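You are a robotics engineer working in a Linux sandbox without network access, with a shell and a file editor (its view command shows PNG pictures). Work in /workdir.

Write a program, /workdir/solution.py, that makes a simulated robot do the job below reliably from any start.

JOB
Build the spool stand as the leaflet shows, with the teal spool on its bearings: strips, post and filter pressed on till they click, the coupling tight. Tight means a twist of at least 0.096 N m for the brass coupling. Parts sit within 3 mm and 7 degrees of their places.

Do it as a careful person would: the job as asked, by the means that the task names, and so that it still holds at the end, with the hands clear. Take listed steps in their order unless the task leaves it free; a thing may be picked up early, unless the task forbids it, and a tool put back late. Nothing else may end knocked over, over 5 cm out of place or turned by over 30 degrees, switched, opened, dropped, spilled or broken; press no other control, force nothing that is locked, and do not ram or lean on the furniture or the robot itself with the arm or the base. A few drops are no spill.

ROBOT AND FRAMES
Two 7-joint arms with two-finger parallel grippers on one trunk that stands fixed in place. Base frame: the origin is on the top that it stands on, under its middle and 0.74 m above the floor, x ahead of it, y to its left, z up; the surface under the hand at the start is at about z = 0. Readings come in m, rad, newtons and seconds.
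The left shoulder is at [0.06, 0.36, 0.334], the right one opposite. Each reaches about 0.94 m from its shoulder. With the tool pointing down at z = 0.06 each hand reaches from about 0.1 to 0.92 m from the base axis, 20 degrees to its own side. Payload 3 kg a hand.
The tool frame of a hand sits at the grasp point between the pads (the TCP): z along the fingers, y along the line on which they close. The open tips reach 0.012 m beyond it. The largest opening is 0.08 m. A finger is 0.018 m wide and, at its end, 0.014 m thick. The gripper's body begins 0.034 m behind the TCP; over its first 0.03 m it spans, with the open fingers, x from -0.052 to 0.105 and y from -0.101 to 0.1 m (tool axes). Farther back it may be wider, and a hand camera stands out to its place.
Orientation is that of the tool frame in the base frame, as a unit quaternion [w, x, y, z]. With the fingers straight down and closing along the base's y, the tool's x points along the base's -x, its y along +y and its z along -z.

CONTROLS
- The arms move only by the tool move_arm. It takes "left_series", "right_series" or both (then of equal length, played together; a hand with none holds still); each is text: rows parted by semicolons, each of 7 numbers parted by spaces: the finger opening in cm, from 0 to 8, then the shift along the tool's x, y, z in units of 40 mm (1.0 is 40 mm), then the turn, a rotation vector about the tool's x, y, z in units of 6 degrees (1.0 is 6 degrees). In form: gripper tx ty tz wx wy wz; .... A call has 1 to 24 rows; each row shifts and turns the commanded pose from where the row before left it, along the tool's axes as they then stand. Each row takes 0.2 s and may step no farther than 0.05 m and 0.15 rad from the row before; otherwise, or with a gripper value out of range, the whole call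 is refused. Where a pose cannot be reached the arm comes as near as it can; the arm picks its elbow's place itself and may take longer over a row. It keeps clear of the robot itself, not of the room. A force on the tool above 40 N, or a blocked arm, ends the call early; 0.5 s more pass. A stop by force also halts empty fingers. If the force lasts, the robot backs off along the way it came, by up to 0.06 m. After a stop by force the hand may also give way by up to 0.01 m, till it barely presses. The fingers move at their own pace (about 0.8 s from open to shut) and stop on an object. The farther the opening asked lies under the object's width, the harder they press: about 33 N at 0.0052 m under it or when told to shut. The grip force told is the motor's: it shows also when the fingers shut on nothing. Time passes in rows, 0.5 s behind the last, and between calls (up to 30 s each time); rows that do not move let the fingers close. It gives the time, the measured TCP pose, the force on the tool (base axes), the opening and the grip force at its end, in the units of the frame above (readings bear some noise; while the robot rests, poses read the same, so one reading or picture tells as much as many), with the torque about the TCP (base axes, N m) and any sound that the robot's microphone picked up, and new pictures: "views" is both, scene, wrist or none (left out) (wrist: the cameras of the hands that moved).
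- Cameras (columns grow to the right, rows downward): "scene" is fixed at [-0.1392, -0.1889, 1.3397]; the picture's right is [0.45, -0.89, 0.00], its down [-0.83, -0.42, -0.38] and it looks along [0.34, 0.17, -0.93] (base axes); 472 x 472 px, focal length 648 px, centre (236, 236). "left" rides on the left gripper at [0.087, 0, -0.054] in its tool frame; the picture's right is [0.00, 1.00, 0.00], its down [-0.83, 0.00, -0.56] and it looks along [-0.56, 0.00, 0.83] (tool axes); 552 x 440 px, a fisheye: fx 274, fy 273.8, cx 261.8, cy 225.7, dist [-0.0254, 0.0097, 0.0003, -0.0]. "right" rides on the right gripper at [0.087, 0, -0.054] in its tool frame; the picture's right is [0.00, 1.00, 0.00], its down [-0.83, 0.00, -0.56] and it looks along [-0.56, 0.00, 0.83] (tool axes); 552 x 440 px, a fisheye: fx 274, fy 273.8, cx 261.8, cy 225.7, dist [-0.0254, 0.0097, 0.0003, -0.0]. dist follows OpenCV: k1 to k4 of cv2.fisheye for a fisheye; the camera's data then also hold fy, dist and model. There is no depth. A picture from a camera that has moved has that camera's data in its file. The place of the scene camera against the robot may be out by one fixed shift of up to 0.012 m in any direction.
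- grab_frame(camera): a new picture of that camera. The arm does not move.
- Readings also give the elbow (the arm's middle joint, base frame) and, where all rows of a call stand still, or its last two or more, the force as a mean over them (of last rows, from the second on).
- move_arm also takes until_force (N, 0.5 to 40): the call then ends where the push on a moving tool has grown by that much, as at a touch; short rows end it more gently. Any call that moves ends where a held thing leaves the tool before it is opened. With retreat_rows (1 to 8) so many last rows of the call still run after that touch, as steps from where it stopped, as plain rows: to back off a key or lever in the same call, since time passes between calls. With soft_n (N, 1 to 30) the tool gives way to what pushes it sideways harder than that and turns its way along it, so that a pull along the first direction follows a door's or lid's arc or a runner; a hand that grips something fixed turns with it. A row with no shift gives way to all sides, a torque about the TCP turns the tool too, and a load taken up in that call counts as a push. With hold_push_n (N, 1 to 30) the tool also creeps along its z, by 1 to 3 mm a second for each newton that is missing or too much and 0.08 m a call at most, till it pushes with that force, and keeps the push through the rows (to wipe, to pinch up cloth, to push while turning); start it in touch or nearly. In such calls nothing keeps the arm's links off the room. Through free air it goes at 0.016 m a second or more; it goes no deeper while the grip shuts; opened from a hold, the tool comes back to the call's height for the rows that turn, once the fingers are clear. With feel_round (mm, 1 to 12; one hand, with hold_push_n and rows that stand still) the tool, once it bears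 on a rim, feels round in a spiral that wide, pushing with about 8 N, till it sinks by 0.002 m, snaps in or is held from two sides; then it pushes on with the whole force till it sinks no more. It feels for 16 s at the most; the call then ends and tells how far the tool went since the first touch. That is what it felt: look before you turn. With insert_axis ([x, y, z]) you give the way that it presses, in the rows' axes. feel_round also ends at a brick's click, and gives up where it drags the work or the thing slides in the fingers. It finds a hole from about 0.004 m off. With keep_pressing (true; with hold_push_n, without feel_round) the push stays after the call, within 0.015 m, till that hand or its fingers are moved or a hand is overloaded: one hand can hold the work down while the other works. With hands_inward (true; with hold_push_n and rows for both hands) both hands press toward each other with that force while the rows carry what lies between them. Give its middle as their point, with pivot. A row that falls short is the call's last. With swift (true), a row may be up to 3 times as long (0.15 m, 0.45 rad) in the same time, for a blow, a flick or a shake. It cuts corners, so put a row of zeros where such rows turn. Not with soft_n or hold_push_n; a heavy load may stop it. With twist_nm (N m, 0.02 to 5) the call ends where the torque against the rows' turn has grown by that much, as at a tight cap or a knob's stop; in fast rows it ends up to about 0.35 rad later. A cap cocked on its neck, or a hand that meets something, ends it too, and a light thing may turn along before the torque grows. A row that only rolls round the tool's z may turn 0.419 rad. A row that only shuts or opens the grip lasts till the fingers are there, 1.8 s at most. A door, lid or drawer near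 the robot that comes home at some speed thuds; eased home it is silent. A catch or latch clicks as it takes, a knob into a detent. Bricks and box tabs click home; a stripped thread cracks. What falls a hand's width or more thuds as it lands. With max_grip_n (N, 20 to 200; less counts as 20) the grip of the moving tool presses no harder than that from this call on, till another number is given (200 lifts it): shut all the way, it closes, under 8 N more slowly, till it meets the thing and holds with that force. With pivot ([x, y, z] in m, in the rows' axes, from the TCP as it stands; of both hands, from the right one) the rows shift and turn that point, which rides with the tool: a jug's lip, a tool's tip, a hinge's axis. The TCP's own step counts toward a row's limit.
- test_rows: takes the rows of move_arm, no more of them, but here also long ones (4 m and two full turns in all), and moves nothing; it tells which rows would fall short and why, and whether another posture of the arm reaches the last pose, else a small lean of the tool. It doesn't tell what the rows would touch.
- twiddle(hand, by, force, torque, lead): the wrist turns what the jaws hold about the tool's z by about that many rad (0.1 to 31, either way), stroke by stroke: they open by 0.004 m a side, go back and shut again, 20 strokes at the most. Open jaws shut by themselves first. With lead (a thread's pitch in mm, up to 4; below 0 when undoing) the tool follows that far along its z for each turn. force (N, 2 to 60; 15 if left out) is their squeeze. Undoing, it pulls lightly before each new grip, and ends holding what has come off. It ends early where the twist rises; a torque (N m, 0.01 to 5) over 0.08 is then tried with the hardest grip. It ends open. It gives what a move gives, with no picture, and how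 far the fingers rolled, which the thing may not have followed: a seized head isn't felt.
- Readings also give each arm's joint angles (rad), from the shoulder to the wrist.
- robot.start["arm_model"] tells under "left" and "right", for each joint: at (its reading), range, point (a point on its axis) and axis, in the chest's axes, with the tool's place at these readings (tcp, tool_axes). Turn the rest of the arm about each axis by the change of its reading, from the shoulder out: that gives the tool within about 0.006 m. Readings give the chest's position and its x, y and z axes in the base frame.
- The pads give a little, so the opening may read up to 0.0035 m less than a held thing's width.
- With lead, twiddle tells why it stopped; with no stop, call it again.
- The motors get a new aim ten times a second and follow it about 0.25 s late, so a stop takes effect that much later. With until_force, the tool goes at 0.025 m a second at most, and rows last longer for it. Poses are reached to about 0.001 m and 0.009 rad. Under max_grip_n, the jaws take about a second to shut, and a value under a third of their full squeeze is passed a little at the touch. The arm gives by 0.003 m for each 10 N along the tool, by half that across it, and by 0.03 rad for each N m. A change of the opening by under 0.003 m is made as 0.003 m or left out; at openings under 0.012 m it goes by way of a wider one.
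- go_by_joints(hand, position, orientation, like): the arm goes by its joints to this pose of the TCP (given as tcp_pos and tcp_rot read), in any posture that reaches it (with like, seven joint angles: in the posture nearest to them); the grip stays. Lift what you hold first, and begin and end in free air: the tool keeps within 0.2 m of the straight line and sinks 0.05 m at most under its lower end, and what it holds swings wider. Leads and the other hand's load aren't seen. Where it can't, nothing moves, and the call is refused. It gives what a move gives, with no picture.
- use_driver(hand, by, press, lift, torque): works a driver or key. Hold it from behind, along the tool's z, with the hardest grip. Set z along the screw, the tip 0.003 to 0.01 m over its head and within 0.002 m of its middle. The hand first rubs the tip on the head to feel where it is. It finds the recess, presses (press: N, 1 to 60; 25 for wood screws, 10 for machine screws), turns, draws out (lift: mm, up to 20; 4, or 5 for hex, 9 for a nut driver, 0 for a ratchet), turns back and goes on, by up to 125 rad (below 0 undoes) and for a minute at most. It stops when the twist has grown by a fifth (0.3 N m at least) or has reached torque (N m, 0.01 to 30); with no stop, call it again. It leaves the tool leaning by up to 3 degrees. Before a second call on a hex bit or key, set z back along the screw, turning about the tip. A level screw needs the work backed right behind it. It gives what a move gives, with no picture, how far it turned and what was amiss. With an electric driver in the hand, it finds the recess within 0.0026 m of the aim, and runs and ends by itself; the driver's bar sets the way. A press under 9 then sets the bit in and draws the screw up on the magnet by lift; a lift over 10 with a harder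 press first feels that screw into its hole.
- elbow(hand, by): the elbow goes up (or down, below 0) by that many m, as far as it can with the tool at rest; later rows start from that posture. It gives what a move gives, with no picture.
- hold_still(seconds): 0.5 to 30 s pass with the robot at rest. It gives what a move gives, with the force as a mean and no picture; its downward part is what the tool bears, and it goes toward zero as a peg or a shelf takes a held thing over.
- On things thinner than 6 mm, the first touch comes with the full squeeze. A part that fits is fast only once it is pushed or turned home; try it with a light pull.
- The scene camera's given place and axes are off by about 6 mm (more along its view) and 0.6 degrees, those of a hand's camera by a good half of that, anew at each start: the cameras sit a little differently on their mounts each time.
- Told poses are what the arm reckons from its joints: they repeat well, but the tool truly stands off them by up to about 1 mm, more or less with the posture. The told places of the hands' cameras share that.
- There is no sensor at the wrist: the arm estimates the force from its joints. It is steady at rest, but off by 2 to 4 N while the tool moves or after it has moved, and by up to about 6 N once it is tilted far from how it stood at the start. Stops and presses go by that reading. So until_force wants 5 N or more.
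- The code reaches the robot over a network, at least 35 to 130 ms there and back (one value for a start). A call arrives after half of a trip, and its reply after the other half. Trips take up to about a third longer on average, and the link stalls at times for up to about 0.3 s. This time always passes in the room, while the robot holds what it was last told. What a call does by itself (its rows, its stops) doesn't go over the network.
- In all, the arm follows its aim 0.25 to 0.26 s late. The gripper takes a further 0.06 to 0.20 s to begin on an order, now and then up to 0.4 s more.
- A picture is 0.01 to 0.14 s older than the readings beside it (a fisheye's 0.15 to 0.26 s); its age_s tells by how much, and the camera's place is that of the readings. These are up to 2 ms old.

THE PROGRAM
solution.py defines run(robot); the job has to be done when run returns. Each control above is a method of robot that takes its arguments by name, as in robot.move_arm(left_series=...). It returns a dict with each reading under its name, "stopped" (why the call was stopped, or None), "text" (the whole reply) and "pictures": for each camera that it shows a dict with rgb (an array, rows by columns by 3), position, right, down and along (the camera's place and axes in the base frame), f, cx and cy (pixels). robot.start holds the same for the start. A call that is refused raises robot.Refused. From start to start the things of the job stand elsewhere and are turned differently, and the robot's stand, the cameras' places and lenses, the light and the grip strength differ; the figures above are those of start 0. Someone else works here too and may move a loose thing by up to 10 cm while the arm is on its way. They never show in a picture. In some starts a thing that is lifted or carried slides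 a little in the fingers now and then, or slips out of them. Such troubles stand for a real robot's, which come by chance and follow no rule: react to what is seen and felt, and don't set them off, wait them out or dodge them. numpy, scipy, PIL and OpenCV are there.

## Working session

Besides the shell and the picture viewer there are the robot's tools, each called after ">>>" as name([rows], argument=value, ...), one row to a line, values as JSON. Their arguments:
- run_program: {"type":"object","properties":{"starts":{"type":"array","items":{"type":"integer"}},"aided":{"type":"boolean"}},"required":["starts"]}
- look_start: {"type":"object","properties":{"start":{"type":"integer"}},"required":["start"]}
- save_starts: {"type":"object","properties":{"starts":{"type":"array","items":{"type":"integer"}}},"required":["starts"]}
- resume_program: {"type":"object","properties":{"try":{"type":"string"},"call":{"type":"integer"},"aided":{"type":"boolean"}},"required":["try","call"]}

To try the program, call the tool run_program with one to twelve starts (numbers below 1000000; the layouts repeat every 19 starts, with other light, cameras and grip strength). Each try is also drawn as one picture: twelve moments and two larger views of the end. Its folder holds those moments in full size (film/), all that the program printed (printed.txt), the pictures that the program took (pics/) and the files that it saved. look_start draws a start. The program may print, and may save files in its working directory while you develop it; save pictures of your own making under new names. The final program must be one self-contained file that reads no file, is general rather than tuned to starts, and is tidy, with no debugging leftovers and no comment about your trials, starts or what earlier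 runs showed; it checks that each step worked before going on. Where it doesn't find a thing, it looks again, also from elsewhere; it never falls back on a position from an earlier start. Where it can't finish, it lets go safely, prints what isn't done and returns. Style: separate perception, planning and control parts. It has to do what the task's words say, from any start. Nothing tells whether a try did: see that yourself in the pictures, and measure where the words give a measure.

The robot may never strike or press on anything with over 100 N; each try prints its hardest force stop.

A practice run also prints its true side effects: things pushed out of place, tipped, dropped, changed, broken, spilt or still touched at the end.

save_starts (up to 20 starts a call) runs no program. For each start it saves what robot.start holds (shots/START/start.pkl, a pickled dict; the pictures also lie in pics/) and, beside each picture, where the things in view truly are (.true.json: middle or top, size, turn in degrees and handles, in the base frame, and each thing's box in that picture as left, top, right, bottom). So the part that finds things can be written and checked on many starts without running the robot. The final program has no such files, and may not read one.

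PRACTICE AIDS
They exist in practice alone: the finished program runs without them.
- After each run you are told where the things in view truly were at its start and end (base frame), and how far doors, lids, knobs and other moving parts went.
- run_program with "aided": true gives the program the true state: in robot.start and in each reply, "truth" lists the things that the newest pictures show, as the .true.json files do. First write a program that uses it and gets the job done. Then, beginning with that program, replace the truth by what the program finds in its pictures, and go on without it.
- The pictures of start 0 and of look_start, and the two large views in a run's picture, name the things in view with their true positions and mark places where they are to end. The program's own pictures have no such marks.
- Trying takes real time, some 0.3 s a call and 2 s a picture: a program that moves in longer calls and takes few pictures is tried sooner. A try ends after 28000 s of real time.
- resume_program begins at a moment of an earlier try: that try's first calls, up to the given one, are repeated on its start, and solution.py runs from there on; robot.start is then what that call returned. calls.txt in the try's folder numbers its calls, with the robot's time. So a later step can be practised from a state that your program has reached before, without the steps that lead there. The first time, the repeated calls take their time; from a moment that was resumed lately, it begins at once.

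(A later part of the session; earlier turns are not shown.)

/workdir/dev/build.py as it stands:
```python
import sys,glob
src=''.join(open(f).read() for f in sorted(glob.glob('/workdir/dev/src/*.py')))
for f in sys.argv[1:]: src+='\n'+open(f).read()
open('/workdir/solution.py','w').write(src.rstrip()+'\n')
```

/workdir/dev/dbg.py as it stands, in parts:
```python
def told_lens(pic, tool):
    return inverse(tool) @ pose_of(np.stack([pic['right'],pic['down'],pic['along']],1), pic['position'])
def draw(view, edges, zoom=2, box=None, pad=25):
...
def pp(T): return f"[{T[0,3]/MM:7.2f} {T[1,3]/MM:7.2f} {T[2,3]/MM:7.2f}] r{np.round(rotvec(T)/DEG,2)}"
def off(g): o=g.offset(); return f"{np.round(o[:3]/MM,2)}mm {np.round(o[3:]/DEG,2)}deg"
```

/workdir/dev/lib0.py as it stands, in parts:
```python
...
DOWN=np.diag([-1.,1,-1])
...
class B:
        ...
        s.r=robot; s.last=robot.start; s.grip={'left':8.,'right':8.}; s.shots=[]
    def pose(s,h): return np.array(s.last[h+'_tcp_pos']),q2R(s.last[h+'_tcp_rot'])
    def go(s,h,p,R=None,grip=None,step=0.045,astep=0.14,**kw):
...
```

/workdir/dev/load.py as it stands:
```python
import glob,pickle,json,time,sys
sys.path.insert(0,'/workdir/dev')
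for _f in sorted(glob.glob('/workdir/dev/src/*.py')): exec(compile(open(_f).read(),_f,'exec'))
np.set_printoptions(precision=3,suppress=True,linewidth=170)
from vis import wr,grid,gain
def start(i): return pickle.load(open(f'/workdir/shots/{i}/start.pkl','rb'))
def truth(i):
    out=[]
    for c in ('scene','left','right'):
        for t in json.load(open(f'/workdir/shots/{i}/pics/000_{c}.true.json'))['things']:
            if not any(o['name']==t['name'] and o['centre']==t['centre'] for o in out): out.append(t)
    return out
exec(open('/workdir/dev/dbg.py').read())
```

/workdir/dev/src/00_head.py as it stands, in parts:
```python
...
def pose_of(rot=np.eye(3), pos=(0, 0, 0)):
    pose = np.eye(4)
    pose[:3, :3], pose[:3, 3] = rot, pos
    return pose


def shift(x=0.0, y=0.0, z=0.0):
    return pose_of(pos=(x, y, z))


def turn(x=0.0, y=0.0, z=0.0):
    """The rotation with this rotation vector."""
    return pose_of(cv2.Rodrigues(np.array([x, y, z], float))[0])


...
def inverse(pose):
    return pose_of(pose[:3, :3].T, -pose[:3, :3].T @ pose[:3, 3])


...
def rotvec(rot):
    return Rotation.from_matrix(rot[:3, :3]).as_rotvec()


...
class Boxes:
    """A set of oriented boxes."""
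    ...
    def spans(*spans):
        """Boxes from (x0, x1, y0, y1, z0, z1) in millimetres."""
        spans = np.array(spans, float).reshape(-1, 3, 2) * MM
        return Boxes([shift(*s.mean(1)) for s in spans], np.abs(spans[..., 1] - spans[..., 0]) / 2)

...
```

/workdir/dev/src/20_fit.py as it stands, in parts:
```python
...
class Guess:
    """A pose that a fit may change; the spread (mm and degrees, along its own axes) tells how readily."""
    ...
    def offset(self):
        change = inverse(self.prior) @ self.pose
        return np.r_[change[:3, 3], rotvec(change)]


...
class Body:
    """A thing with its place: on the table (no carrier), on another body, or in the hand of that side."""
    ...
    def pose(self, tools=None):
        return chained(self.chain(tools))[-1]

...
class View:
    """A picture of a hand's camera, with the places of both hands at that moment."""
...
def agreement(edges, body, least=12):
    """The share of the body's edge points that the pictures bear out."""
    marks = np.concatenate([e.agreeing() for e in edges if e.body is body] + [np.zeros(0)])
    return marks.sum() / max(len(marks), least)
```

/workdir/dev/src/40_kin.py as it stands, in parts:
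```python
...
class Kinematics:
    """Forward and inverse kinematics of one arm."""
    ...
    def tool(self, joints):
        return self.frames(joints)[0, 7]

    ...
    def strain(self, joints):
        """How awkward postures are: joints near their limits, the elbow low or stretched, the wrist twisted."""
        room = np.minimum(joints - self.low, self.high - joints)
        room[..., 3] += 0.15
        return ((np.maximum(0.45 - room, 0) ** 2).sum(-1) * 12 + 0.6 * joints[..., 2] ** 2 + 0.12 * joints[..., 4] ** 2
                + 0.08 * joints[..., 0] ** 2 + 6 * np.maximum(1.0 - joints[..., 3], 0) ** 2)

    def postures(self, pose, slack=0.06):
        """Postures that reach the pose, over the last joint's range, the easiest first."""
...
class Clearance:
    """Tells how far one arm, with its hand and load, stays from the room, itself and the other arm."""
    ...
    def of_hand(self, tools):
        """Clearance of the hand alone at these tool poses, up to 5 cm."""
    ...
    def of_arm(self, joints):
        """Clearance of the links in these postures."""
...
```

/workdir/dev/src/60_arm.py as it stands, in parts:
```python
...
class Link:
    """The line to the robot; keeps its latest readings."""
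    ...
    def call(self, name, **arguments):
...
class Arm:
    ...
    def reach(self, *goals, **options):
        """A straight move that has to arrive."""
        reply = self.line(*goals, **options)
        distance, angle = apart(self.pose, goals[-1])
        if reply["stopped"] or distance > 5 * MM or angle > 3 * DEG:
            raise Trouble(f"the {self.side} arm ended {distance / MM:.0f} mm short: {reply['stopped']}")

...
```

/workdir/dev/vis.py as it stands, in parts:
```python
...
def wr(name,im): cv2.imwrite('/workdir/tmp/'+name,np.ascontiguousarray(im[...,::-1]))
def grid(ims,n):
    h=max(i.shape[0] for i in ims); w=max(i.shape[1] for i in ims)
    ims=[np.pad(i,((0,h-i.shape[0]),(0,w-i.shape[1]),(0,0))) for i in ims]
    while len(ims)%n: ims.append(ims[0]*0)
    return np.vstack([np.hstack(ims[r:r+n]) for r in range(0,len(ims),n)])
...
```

```bash
cd /workdir && cat > dev/t_fit.py <<'E'
exec(open('dev/load.py').read())
S4=pickle.load(open('runs/004_start3/shots.pkl','rb'))
lens={s:Guess(LENS,(5,0.6)) for s in SIDES}
def mk(p):
    T=pose_of(p['tcp'][1],p['tcp'][0])
    return View(p,p['cam'],lens[p['cam']],{p['cam']:Guess(T,(0.4,0.08))},{p['cam']:0.08})
print(pp(inverse(LENS)@told_lens(S4[0],pose_of(S4[0]['tcp'][1],S4[0]['tcp'][0]))))
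V=[mk(p) for p in S4]
flat=(5,5,0.5,0.1,0.1,5)
def lie(x,y,z,yaw): return shift(x,y,z)@turn(z=yaw*DEG)
base=Body(BASE,lie(.329,-.006,0,87),flat)
f1=Body(FRAME,lie(.364,.135,0,-92)@shift(y=.0105),flat)
s1=Body(STRIP,lie(.428,.135,0,-93),flat); s2=Body(STRIP,lie(.477,.153,0,-91),flat)
up=(5,0.5,5,0.1,5,0.1)
post=Body(POST,lie(.266,.341,.010,96)@turn(x=np.pi/2)@shift(z=-.0385),up)
cpl=Body(COUPLING,lie(.238,.272,.009,-83)@turn(x=np.pi/2)@shift(z=-.0115),up)
fil=Body(FILTER,lie(.29,.191,.011,-32)@turn(x=np.pi/2)@shift(z=-.014),up)
B=[base,f1,s1,s2,post,cpl,fil]
t=time.time()
E=fit(V[11:15],[base],reaches=(16,9,5,2.5,2))
print(time.time()-t, off(lens['left']), off(base.place), agreement(E,base))
t=time.time()
E=fit(V[:15],B,reaches=(12,9,5,2.5,2,2))
print(time.time()-t, off(lens['left']))
for b in B: print(off(b.place), agreement(E,b))
for v in V[:15]: print(off(v.tools['left']))
if __name__=='__main__':
  ims=[]
  for vi,b in ((0,f1),(2,f1),(12,base),(14,base),(0,s1),(10,post),(5,post),(6,cpl),(7,cpl),(3,fil),(4,fil),(1,f1)):
    ims.append(draw(V[vi],[e for e in E if e.body is b],zoom=480,pad=12))
  wr('a.png',grid(ims,4))
E
python3 dev/t_fit.py
```

```text
[   0.68    1.13    1.21] r[0.11 0.06 0.09]
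0.12283492088317871 [-1.94 -2.43 -8.03]mm [-0.04 -0.12  0.56]deg [ 0.61 -1.17 -0.36]mm [ 0.03  0.02 -0.68]deg 1.0
3.9882912635803223 [-3.18 -1.17 -8.32]mm [-0.2   0.11 -0.06]deg
[-1.   -0.47  0.19]mm [-0.08  0.18 -0.09]deg 0.9990439770554493
[ 0.32  0.83 -0.19]mm [-0.07 -0.08 -0.27]deg 0.867624810892587
[ 1.17  1.12 -0.14]mm [-0.11 -0.05 -0.04]deg 0.9201570680628273
[ 0.57  1.34 -0.28]mm [-0.09 -0.04 -0.4 ]deg 0.9852941176470589
[ 1.06 -0.17  0.88]mm [-0.05  0.12  0.01]deg 0.7619047619047619
[-1.4   0.47  1.94]mm [-0.01 -5.07  0.  ]deg 0.2393048128342246
[ 1.86  0.1  -3.38]mm [-0.    2.43  0.  ]deg 0.29559748427672955
[-0.75 -0.25 -0.39]mm [-0.02  0.    0.03]deg
[-0.63 -0.3  -0.13]mm [ 0.02 -0.08  0.04]deg
[ 0.22  0.51 -0.15]mm [-0.14  0.08 -0.2 ]deg
[-0.4   0.51 -0.16]mm [ 0.01 -0.06 -0.05]deg
[-0.27  0.25  0.53]mm [ 0.04 -0.01 -0.18]deg
[ 0.17 -0.21  0.19]mm [ 0.1  -0.05 -0.04]deg
[ 0.33  0.12 -0.02]mm [-0.03  0.02  0.06]deg
[ 0.33  0.01 -0.03]mm [ 0.02  0.01 -0.01]deg
[0.64 0.27 0.04]mm [0.04 0.02 0.  ]deg
[ 0.36  0.35 -0.1 ]mm [ 0.   -0.07  0.15]deg
[ 0.25 -0.29  0.55]mm [ 0.04  0.   -0.05]deg
[ 0.32 -0.24 -0.33]mm [-0.09  0.11  0.03]deg
[ 0.99 -0.53  0.05]mm [ 0.02  0.12 -0.03]deg
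[-0.82  0.15 -0.28]mm [-0.02 -0.12  0.08]deg
[-0.7  -0.36  0.18]mm [0.01 0.02 0.16]deg
```

View /workdir/tmp/a.png

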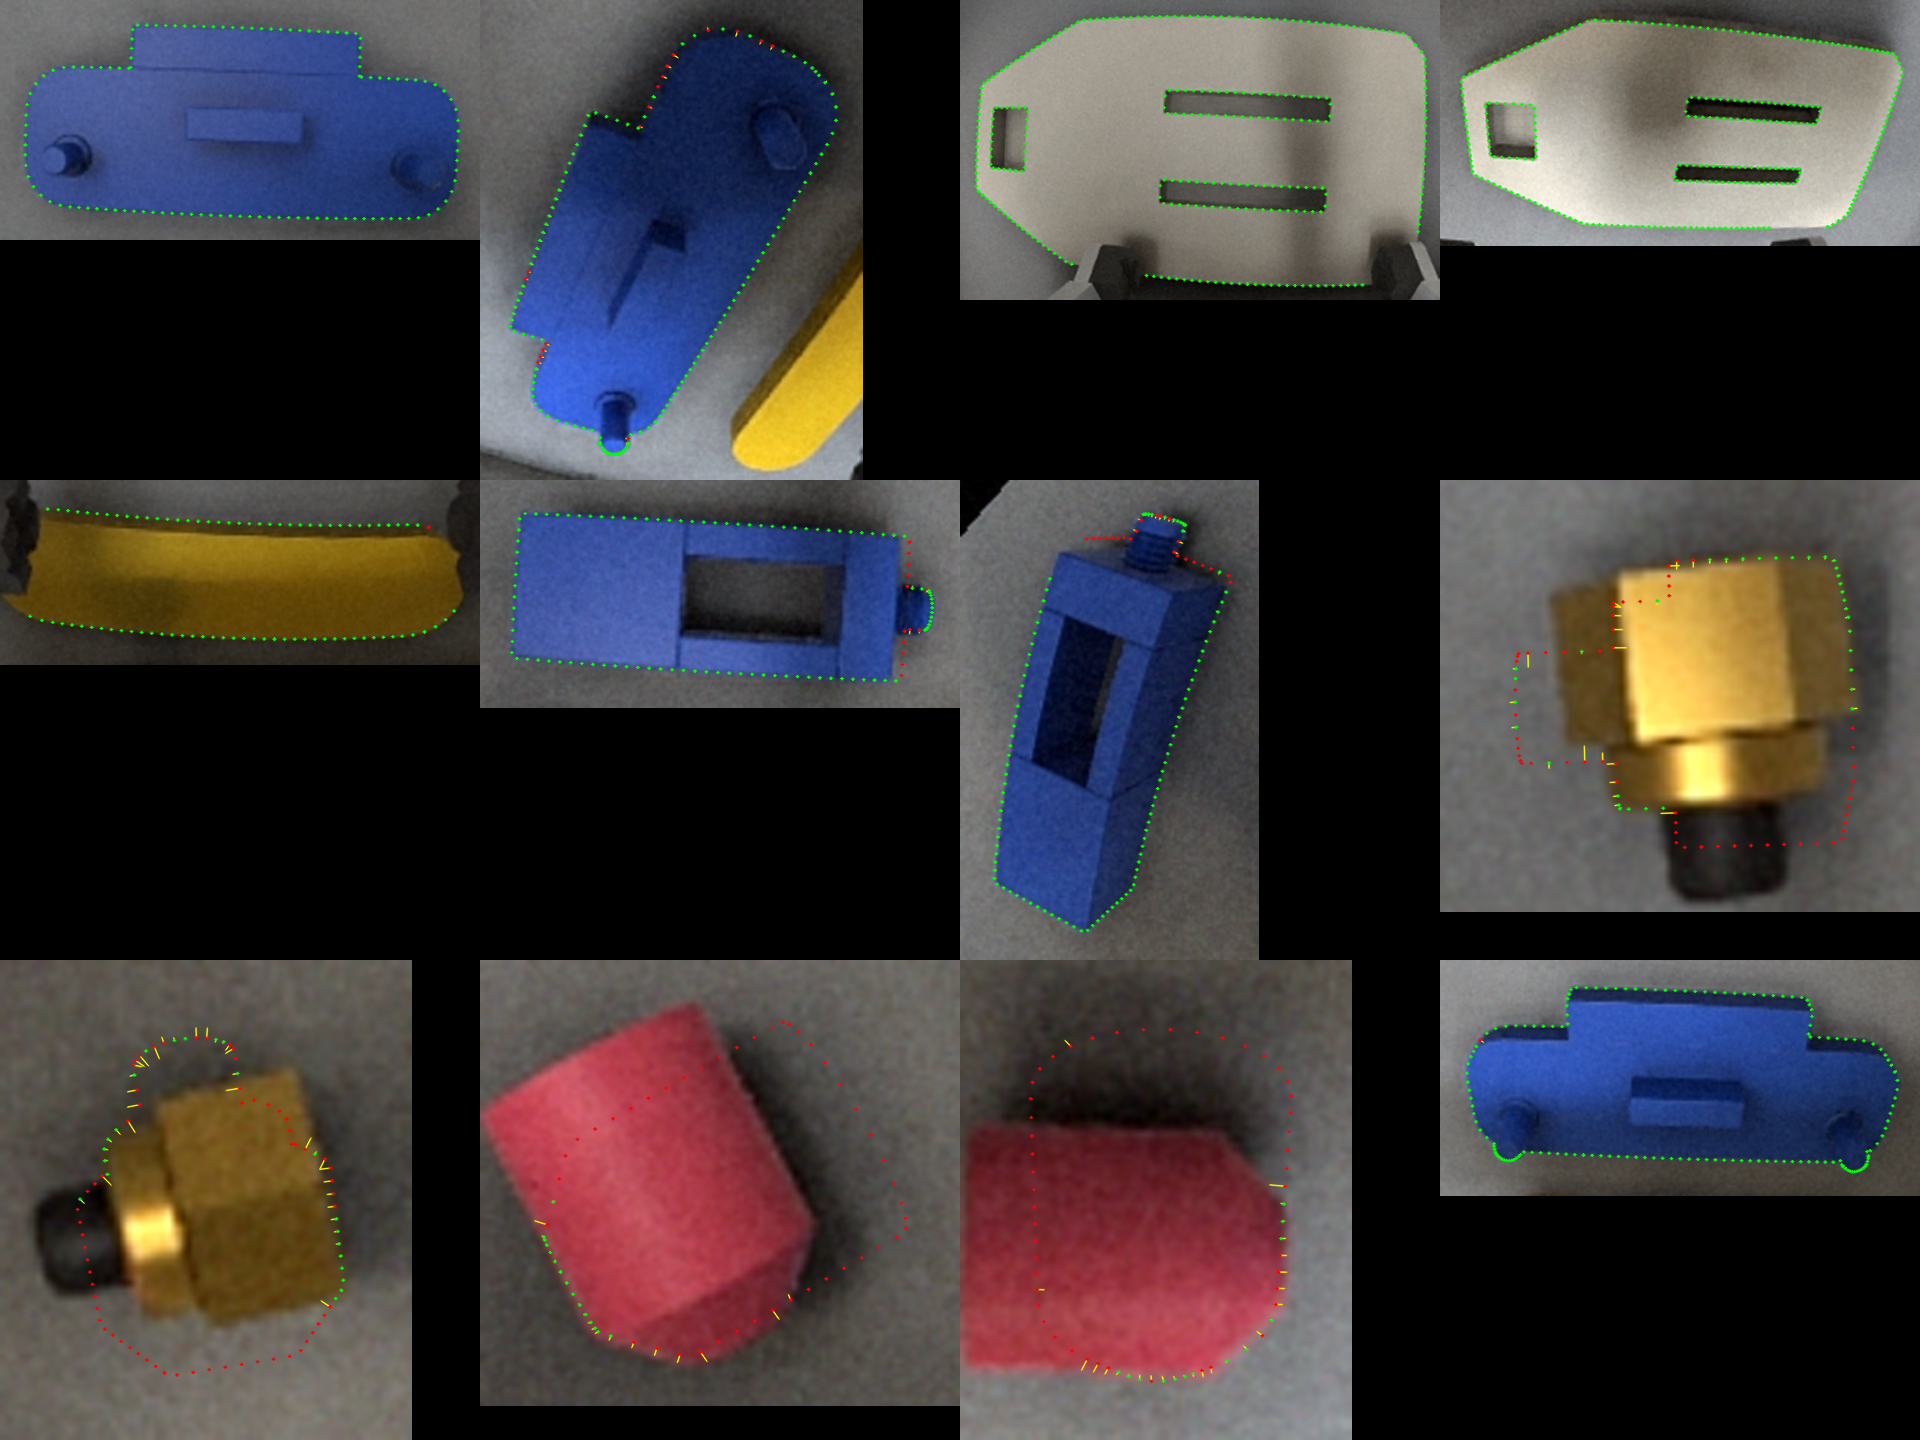

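```bash
cd /workdir && python3 - <<'E'
exec(open('dev/load.py').read())
for i in range(19):
    s=start(i); o=[]
    for side in SIDES:
        T=pose_of(Rotation.from_quat(np.roll(s[side+'_tcp_rot'],-1)).as_matrix(),s[side+'_tcp_pos'])
        o.append(f"{np.round(T[:3,3],2)} {np.round((inverse(LENS)@told_lens(s['pictures'][side],T))[:3,3]/MM,1)}")
    tr=truth(i); g=lambda n:[ (t['centre'][0],t['centre'][1],int(t['yaw'])) for t in tr if n in t['name']]
    print(i,*o,'base',g('stand base'),'leaf',g('leaflet'),'spool',g('filament'))
s=start(3); K=Kinematics('left',s)
floor=Boxes.spans((-300,1000,-1000,1000,-100,0))
C=Clearance(K,0.04,floor)
for z in (0.15,0.08,0.015):
    Q=K.postures(shift(.3,.2,z)@DOWN); print(z,len(Q))
    for q in Q[:40:8]: print(q,K.strain(q),C.of_arm(q[None]),C.of_hand(K.tool(q)[None]))
E
```

```text
0 [0.56 0.37 0.24] [ 0.7 -0.8  0.6] [ 0.55 -0.17  0.25] [-0.7  1.   1. ] base [(0.216, 0.11, -177)] leaf [(0.618, 0.005, -92)] spool [(0.448, -0.287, -10)]
1 [0.61 0.22 0.3 ] [-0.3  0.1  1.4] [ 0.47 -0.23  0.31] [ 0.4 -0.4 -0.1] base [(0.353, -0.06, -106)] leaf [(0.634, -0.02, -90)] spool [(0.375, -0.27, -13)]
2 [0.51 0.22 0.25] [-1.1 -0.6  0.5] [ 0.63 -0.2   0.29] [1.2 0.5 1.3] base [(0.37, 0.009, -80)] leaf [(0.623, -0.024, -91)] spool [(0.296, -0.273, -3)]
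3 [0.59 0.23 0.29] [0.8 0.5 1.2] [ 0.61 -0.25  0.3 ] [-0.6 -0.3  0.3] base [(0.329, -0.006, 87)] leaf [(0.617, -0.002, -91)] spool [(0.353, -0.26, -12)]
4 [0.51 0.2  0.27] [-0.7 -0.9  0.5] [ 0.51 -0.31  0.25] [0.9 0.6 0.9] base [(0.402, -0.024, -47)] leaf [] spool [(0.433, -0.259, 16)]
5 [0.64 0.26 0.31] [0.3 0.6 1.3] [ 0.51 -0.26  0.32] [-0.7 -0.3  0.2] base [(0.395, -0.046, 90)] leaf [(0.634, -0.02, -90)] spool [(0.38, -0.283, 6)]
6 [0.63 0.25 0.25] [-0.6  0.5  1.7] [ 0.59 -0.29  0.27] [-0.2 -1.  -0.1] base [(0.356, -0.013, -99)] leaf [(0.634, -0.02, -90)] spool [(0.393, -0.302, -27)]
7 [0.57 0.2  0.28] [-1.2  0.   1.4] [ 0.52 -0.25  0.29] [ 1.1 -0.5 -0.1] base [(0.204, -0.043, 63)] leaf [(0.619, -0.019, -89)] spool [(0.365, -0.248, 11)]
8 [0.54 0.43 0.28] [ 0.5 -0.9  0.5] [ 0.58 -0.03  0.32] [0.  0.8 1.1] base [(0.398, 0.093, -101)] leaf [(0.62, 0.073, -88)] spool [(0.243, -0.18, 6)]
9 [0.47 0.33 0.29] [ 0.5 -1.3  0.7] [ 0.59 -0.07  0.29] [-0.4  1.2  1.2] base [(0.181, 0.113, -46)] leaf [(0.573, 0.075, -91)] spool [(0.346, -0.196, 9)]
10 [0.52 0.23 0.26] [-0.7 -0.7  0.4] [ 0.57 -0.21  0.27] [1.2 1.  0.9] base [(0.199, 0.019, -14)] leaf [(0.612, 0.022, -90)] spool [(0.404, -0.281, 10)]
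11 [0.56 0.3  0.29] [-0.3  0.6  1.8] [ 0.54 -0.18  0.26] [-0.1 -0.7 -0.5] base [(0.302, -0.02, 2)] leaf [(0.626, 0.007, -88)] spool [(0.34, -0.264, 2)]
12 [0.62 0.28 0.28] [-1.1 -0.5  0.9] [ 0.61 -0.24  0.28] [ 0.8 -0.1  0.5] base [(0.309, -0.011, -92)] leaf [(0.623, -0.049, -93)] spool [(0.402, -0.247, 6)]
13 [0.51 0.23 0.26] [-0.5  0.4  1.5] [ 0.48 -0.29  0.28] [ 0.2 -0.8  0.1] base [(0.192, -0.054, -102)] leaf [(0.568, -0.013, -90)] spool [(0.301, -0.297, -22)]
14 [0.51 0.13 0.32] [1.2 0.3 1.3] [ 0.54 -0.26  0.32] [-1.6 -0.2  0.2] base [(0.368, -0.011, 100)] leaf [(0.622, -0.036, -90)] spool [(0.319, -0.277, 4)]
15 [0.57 0.25 0.25] [-0.3  0.9  1.8] [ 0.63 -0.25  0.31] [ 0.1 -1.1 -0.4] base [(0.246, 0.004, 96)] leaf [(0.62, -0.055, -91)] spool [(0.333, -0.261, -10)]
16 [0.49 0.28 0.28] [ 0.5 -0.7  0.4] [ 0.59 -0.23  0.25] [-0.4  0.7  1.3] base [(0.352, -0.026, 84)] leaf [(0.615, -0.025, -92)] spool [(0.338, -0.278, -9)]
17 [0.47 0.5  0.35] [ 0.4 -0.6  0.4] [0.59 0.04 0.31] [-0.   0.8  1.1] base [(0.336, 0.353, 102)] leaf [(0.626, 0.409, -89), (0.634, -0.22, -90)] spool [(0.386, 0.109, -15)]
18 [0.54 0.16 0.32] [ 0.5 -0.7  0.4] [ 0.43 -0.3   0.25] [-0.1  1.1  1.3] base [(0.37, -0.053, -92)] leaf [] spool [(0.432, -0.3, 12)]
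0.15 16
[-0.365 -0.896  1.267  2.973  1.148  0.956 -0.168] 1.7987490972975402 [0.049] [0.05]
[-1.51   1.175  1.758  2.952 -1.31   1.217  1.432] 2.797756916690443 [0.064] [0.05]
0.08 78
[-1.314  0.774  1.467  2.922 -1.448  0.776  1.512] 2.090981289086596 [0.072] [0.05]
[-1.408  1.395  1.406  2.922 -1.693  1.363  1.512] 2.2619954735108325 [0.073] [0.05]
[-0.678 -0.554  1.655  2.934  1.323  0.572 -0.288] 2.354234351918249 [0.02] [0.05]
[ 0.069  0.31   0.651  2.549  2.633 -0.389 -1.968] 2.500480263043263 [0.117] [0.05]
[ 1.863 -0.341 -1.608  2.96  -1.129  0.379  1.352] 2.57933289287602 [0.06] [0.05]
0.015 139
[ 0.491  0.331 -0.188  2.832 -1.32  -0.063  1.632] 0.35800271664332695 [0.085] [0.003]
[ 0.307  0.331 -0.024  2.812 -1.428 -0.008  1.712] 0.40758400003189105 [0.085] [0.003]
[ 0.636  0.327 -0.297  2.879 -1.081 -0.107  1.432] 0.4663658896407188 [0.085] [0.003]
[ 0.503  0.318  0.299  2.914  0.879 -0.12  -0.088] 0.5414723914123868 [0.022] [0.003]
[ 0.497  0.308  0.264  2.942  0.681 -0.126  0.072] 0.6211716528460972 [0.031] [0.003]
```

```bash
cd /workdir && python3 - <<'E'
exec(open('dev/load.py').read())
S4=pickle.load(open('runs/004_start3/shots.pkl','rb'))
flat=(5,5,0.5,0.1,0.1,5)
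def lie(x,y,z,yaw): return shift(x,y,z)@turn(z=yaw*DEG)
for mode in (0,1):
  lens={s:Guess(LENS,(5,0.6)) for s in SIDES}
  def mk(p):
    T=pose_of(p['tcp'][1],p['tcp'][0])
    if mode: T=T@told_lens(p,T)@inverse(LENS)
    return View(p,p['cam'],lens[p['cam']],{p['cam']:Guess(T,(0.4,0.08))},{p['cam']:0.08})
  V=[mk(p) for p in S4]
  base=Body(BASE,lie(.329,-.006,0,87),flat)
  f1=Body(FRAME,lie(.364,.135,0,-92)@shift(y=.0105),flat)
  s1=Body(STRIP,lie(.428,.135,0,-93),flat); s2=Body(STRIP,lie(.477,.153,0,-91),flat)
  post=Body(POST,lie(.266,.341,.010,96)@turn(x=np.pi/2)@shift(z=-.0385),(5,0.5,5,0.1,5,0.1))
  B=[base,f1,s1,s2,post]
  E=fit(V[11:15],[base],reaches=(16,9,5,2.5,2))
  E=fit(V[:15],B,reaches=(12,9,5,2.5,2,2))
  print(mode,off(lens['left']),np.sqrt(np.mean([v.tools['left'].offset()**2 for v in V[:15]],0))/np.repeat([MM,DEG],3))
  for v,p in zip(V[:15],S4):
    T=pose_of(p['tcp'][1],p['tcp'][0]); d=T@told_lens(p,T)[:, 3]-T@LENS[:,3]
    print(np.round(d[:3]/MM,2), np.round(rotvec(inverse(LENS)@told_lens(p,T))/DEG,2), np.round((v.camera-v.tools['left'].prior@v.lens.pose)[:3,3]/MM,2))
E
```

```text
0 [-3.14 -1.17 -8.46]mm [-0.18  0.1  -0.04]deg [0.554 0.342 0.294 0.056 0.062 0.093]
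[ 1.13  0.68 -1.22] [0.11 0.06 0.09] [ 0.83 -0.26 -0.15]
[ 1.23  0.82 -0.7 ] [ 0.06 -0.1   0.15] [ 0.67 -0.16  0.08]
[ 0.89  0.38 -0.68] [ 0.06 -0.06  0.06] [0.06 0.04 0.2 ]
[ 0.92  0.42 -1.06] [ 0.03 -0.03  0.19] [0.66 0.14 0.33]
[ 0.65  0.38 -0.94] [ 0.02 -0.1   0.11] [-0.12 -0.2  -0.61]
[ 0.46  0.3  -0.64] [ 0.07 -0.11  0.11] [ 0.03  0.29 -0.31]
[ 1.15  0.3  -0.9 ] [ 0.   -0.05  0.25] [0.29 0.1  0.24]
[ 1.02  0.64 -0.86] [ 0.14 -0.09  0.18] [-0.79  0.05 -0.02]
[ 1.03  1.01 -0.94] [ 0.02 -0.08  0.1 ] [-0.47  0.21  0.14]
[ 0.85  1.22 -0.64] [ 0.05 -0.1   0.15] [-0.6   0.02  0.  ]
[ 0.81  0.49 -1.1 ] [-0.    0.02  0.04] [-0.33  0.42 -0.37]
[ 0.98  0.62 -0.98] [-0.07  0.02  0.15] [-0.3  -0.12  0.47]
[ 0.69  0.58 -1.11] [ 0.   -0.04  0.07] [-0.59  0.64  0.54]
[ 0.75  0.7  -1.06] [ 0.06 -0.13  0.03] [ 0.23 -0.61 -0.36]
[ 0.76  0.25 -0.8 ] [ 0.11 -0.04  0.05] [-0.12 -0.76 -0.22]
1 [-3.26 -1.22 -9.26]mm [-0.22  0.15 -0.13]deg [0.591 0.396 0.28  0.052 0.071 0.091]
[ 1.13  0.68 -1.22] [0.11 0.06 0.09] [ 0.61 -0.32  0.08]
[ 1.23  0.82 -0.7 ] [ 0.06 -0.1   0.15] [ 0.71 -0.23 -0.  ]
[ 0.89  0.38 -0.68] [ 0.06 -0.06  0.06] [ 0.16 -0.15  0.16]
[ 0.92  0.42 -1.06] [ 0.03 -0.03  0.19] [0.66 0.34 0.17]
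[ 0.65  0.38 -0.94] [ 0.02 -0.1   0.11] [-0.07 -0.35 -0.5 ]
[ 0.46  0.3  -0.64] [ 0.07 -0.11  0.11] [ 0.04  0.18 -0.41]
[ 1.15  0.3  -0.9 ] [ 0.   -0.05  0.25] [0.   0.46 0.33]
[ 1.02  0.64 -0.86] [ 0.14 -0.09  0.18] [-0.56  0.18  0.21]
[ 1.03  1.01 -0.94] [ 0.02 -0.08  0.1 ] [-0.28  0.13  0.14]
[ 0.85  1.22 -0.64] [ 0.05 -0.1   0.15] [-0.63  0.05 -0.11]
[ 0.81  0.49 -1.1 ] [-0.    0.02  0.04] [-0.37  0.59 -0.25]
[ 0.98  0.62 -0.98] [-0.07  0.02  0.15] [-0.63  0.01  0.48]
[ 0.69  0.58 -1.11] [ 0.   -0.04  0.07] [-0.5   0.66  0.65]
[ 0.75  0.7  -1.06] [ 0.06 -0.13  0.03] [ 0.41 -0.83 -0.23]
[ 0.76  0.25 -0.8 ] [ 0.11 -0.04  0.05] [-0.1  -0.98 -0.22]
```

```bash
cd /workdir
cat > dev/x_survey.py <<'E'
import pickle, time
def keep(name, obj): pickle.dump(obj, open(name, 'wb'))
def shot(link, arms, side):
    p = link.call('grab_frame', camera=side)['pictures'][side]
    return dict(pic=p, side=side, tools={s: arms[s].pose for s in SIDES}, openings={s: arms[s].opening for s in SIDES})
def run(robot):
    link = Link(robot); arms = {s: Arm(link, s) for s in SIDES}
    S = [dict(pic=robot.start['pictures'][s], side=s, tools={k: arms[k].pose for k in SIDES}, openings={k: 0.08 for k in SIDES}) for s in SIDES]
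    yl = max(0.33, arms['left'].pose[1, 3]); yr = arms['right'].pose[1, 3]
    def at(x, y, z=0.32, tilt=30): return shift(x, y, z) @ DOWN @ turn(y=tilt * DEG)
    arms['right'].reach(at(0.40, yr - 0.03), step=0.04); S.append(shot(link, arms, 'right'))
    arms['left'].reach(at(0.40, yl), step=0.04); S.append(shot(link, arms, 'left'))
    arms['left'].reach(at(0.40, max(yl - 0.22, yr + 0.27)), step=0.04); S.append(shot(link, arms, 'left'))
    arms['left'].reach(at(0.40, yl), step=0.04)
    arms['right'].reach(at(0.40, min(yr + 0.18, yl - 0.3)), step=0.04); S.append(shot(link, arms, 'right'))
    print(link.readings['clock'], arms['left'].joints, arms['right'].joints)
    keep('survey.pkl', S)
E
python3 dev/build.py dev/x_survey.py && python3 -c "
exec(open('dev/load.py').read())
print(shift(.4,.3,.32)@DOWN@turn(y=30*DEG)@LENS)"
```

```text
[[ 0.     0.997  0.075  0.352]
 [ 1.     0.     0.     0.3  ]
 [ 0.     0.075 -0.997  0.41 ]
 [ 0.     0.     0.     1.   ]]
```

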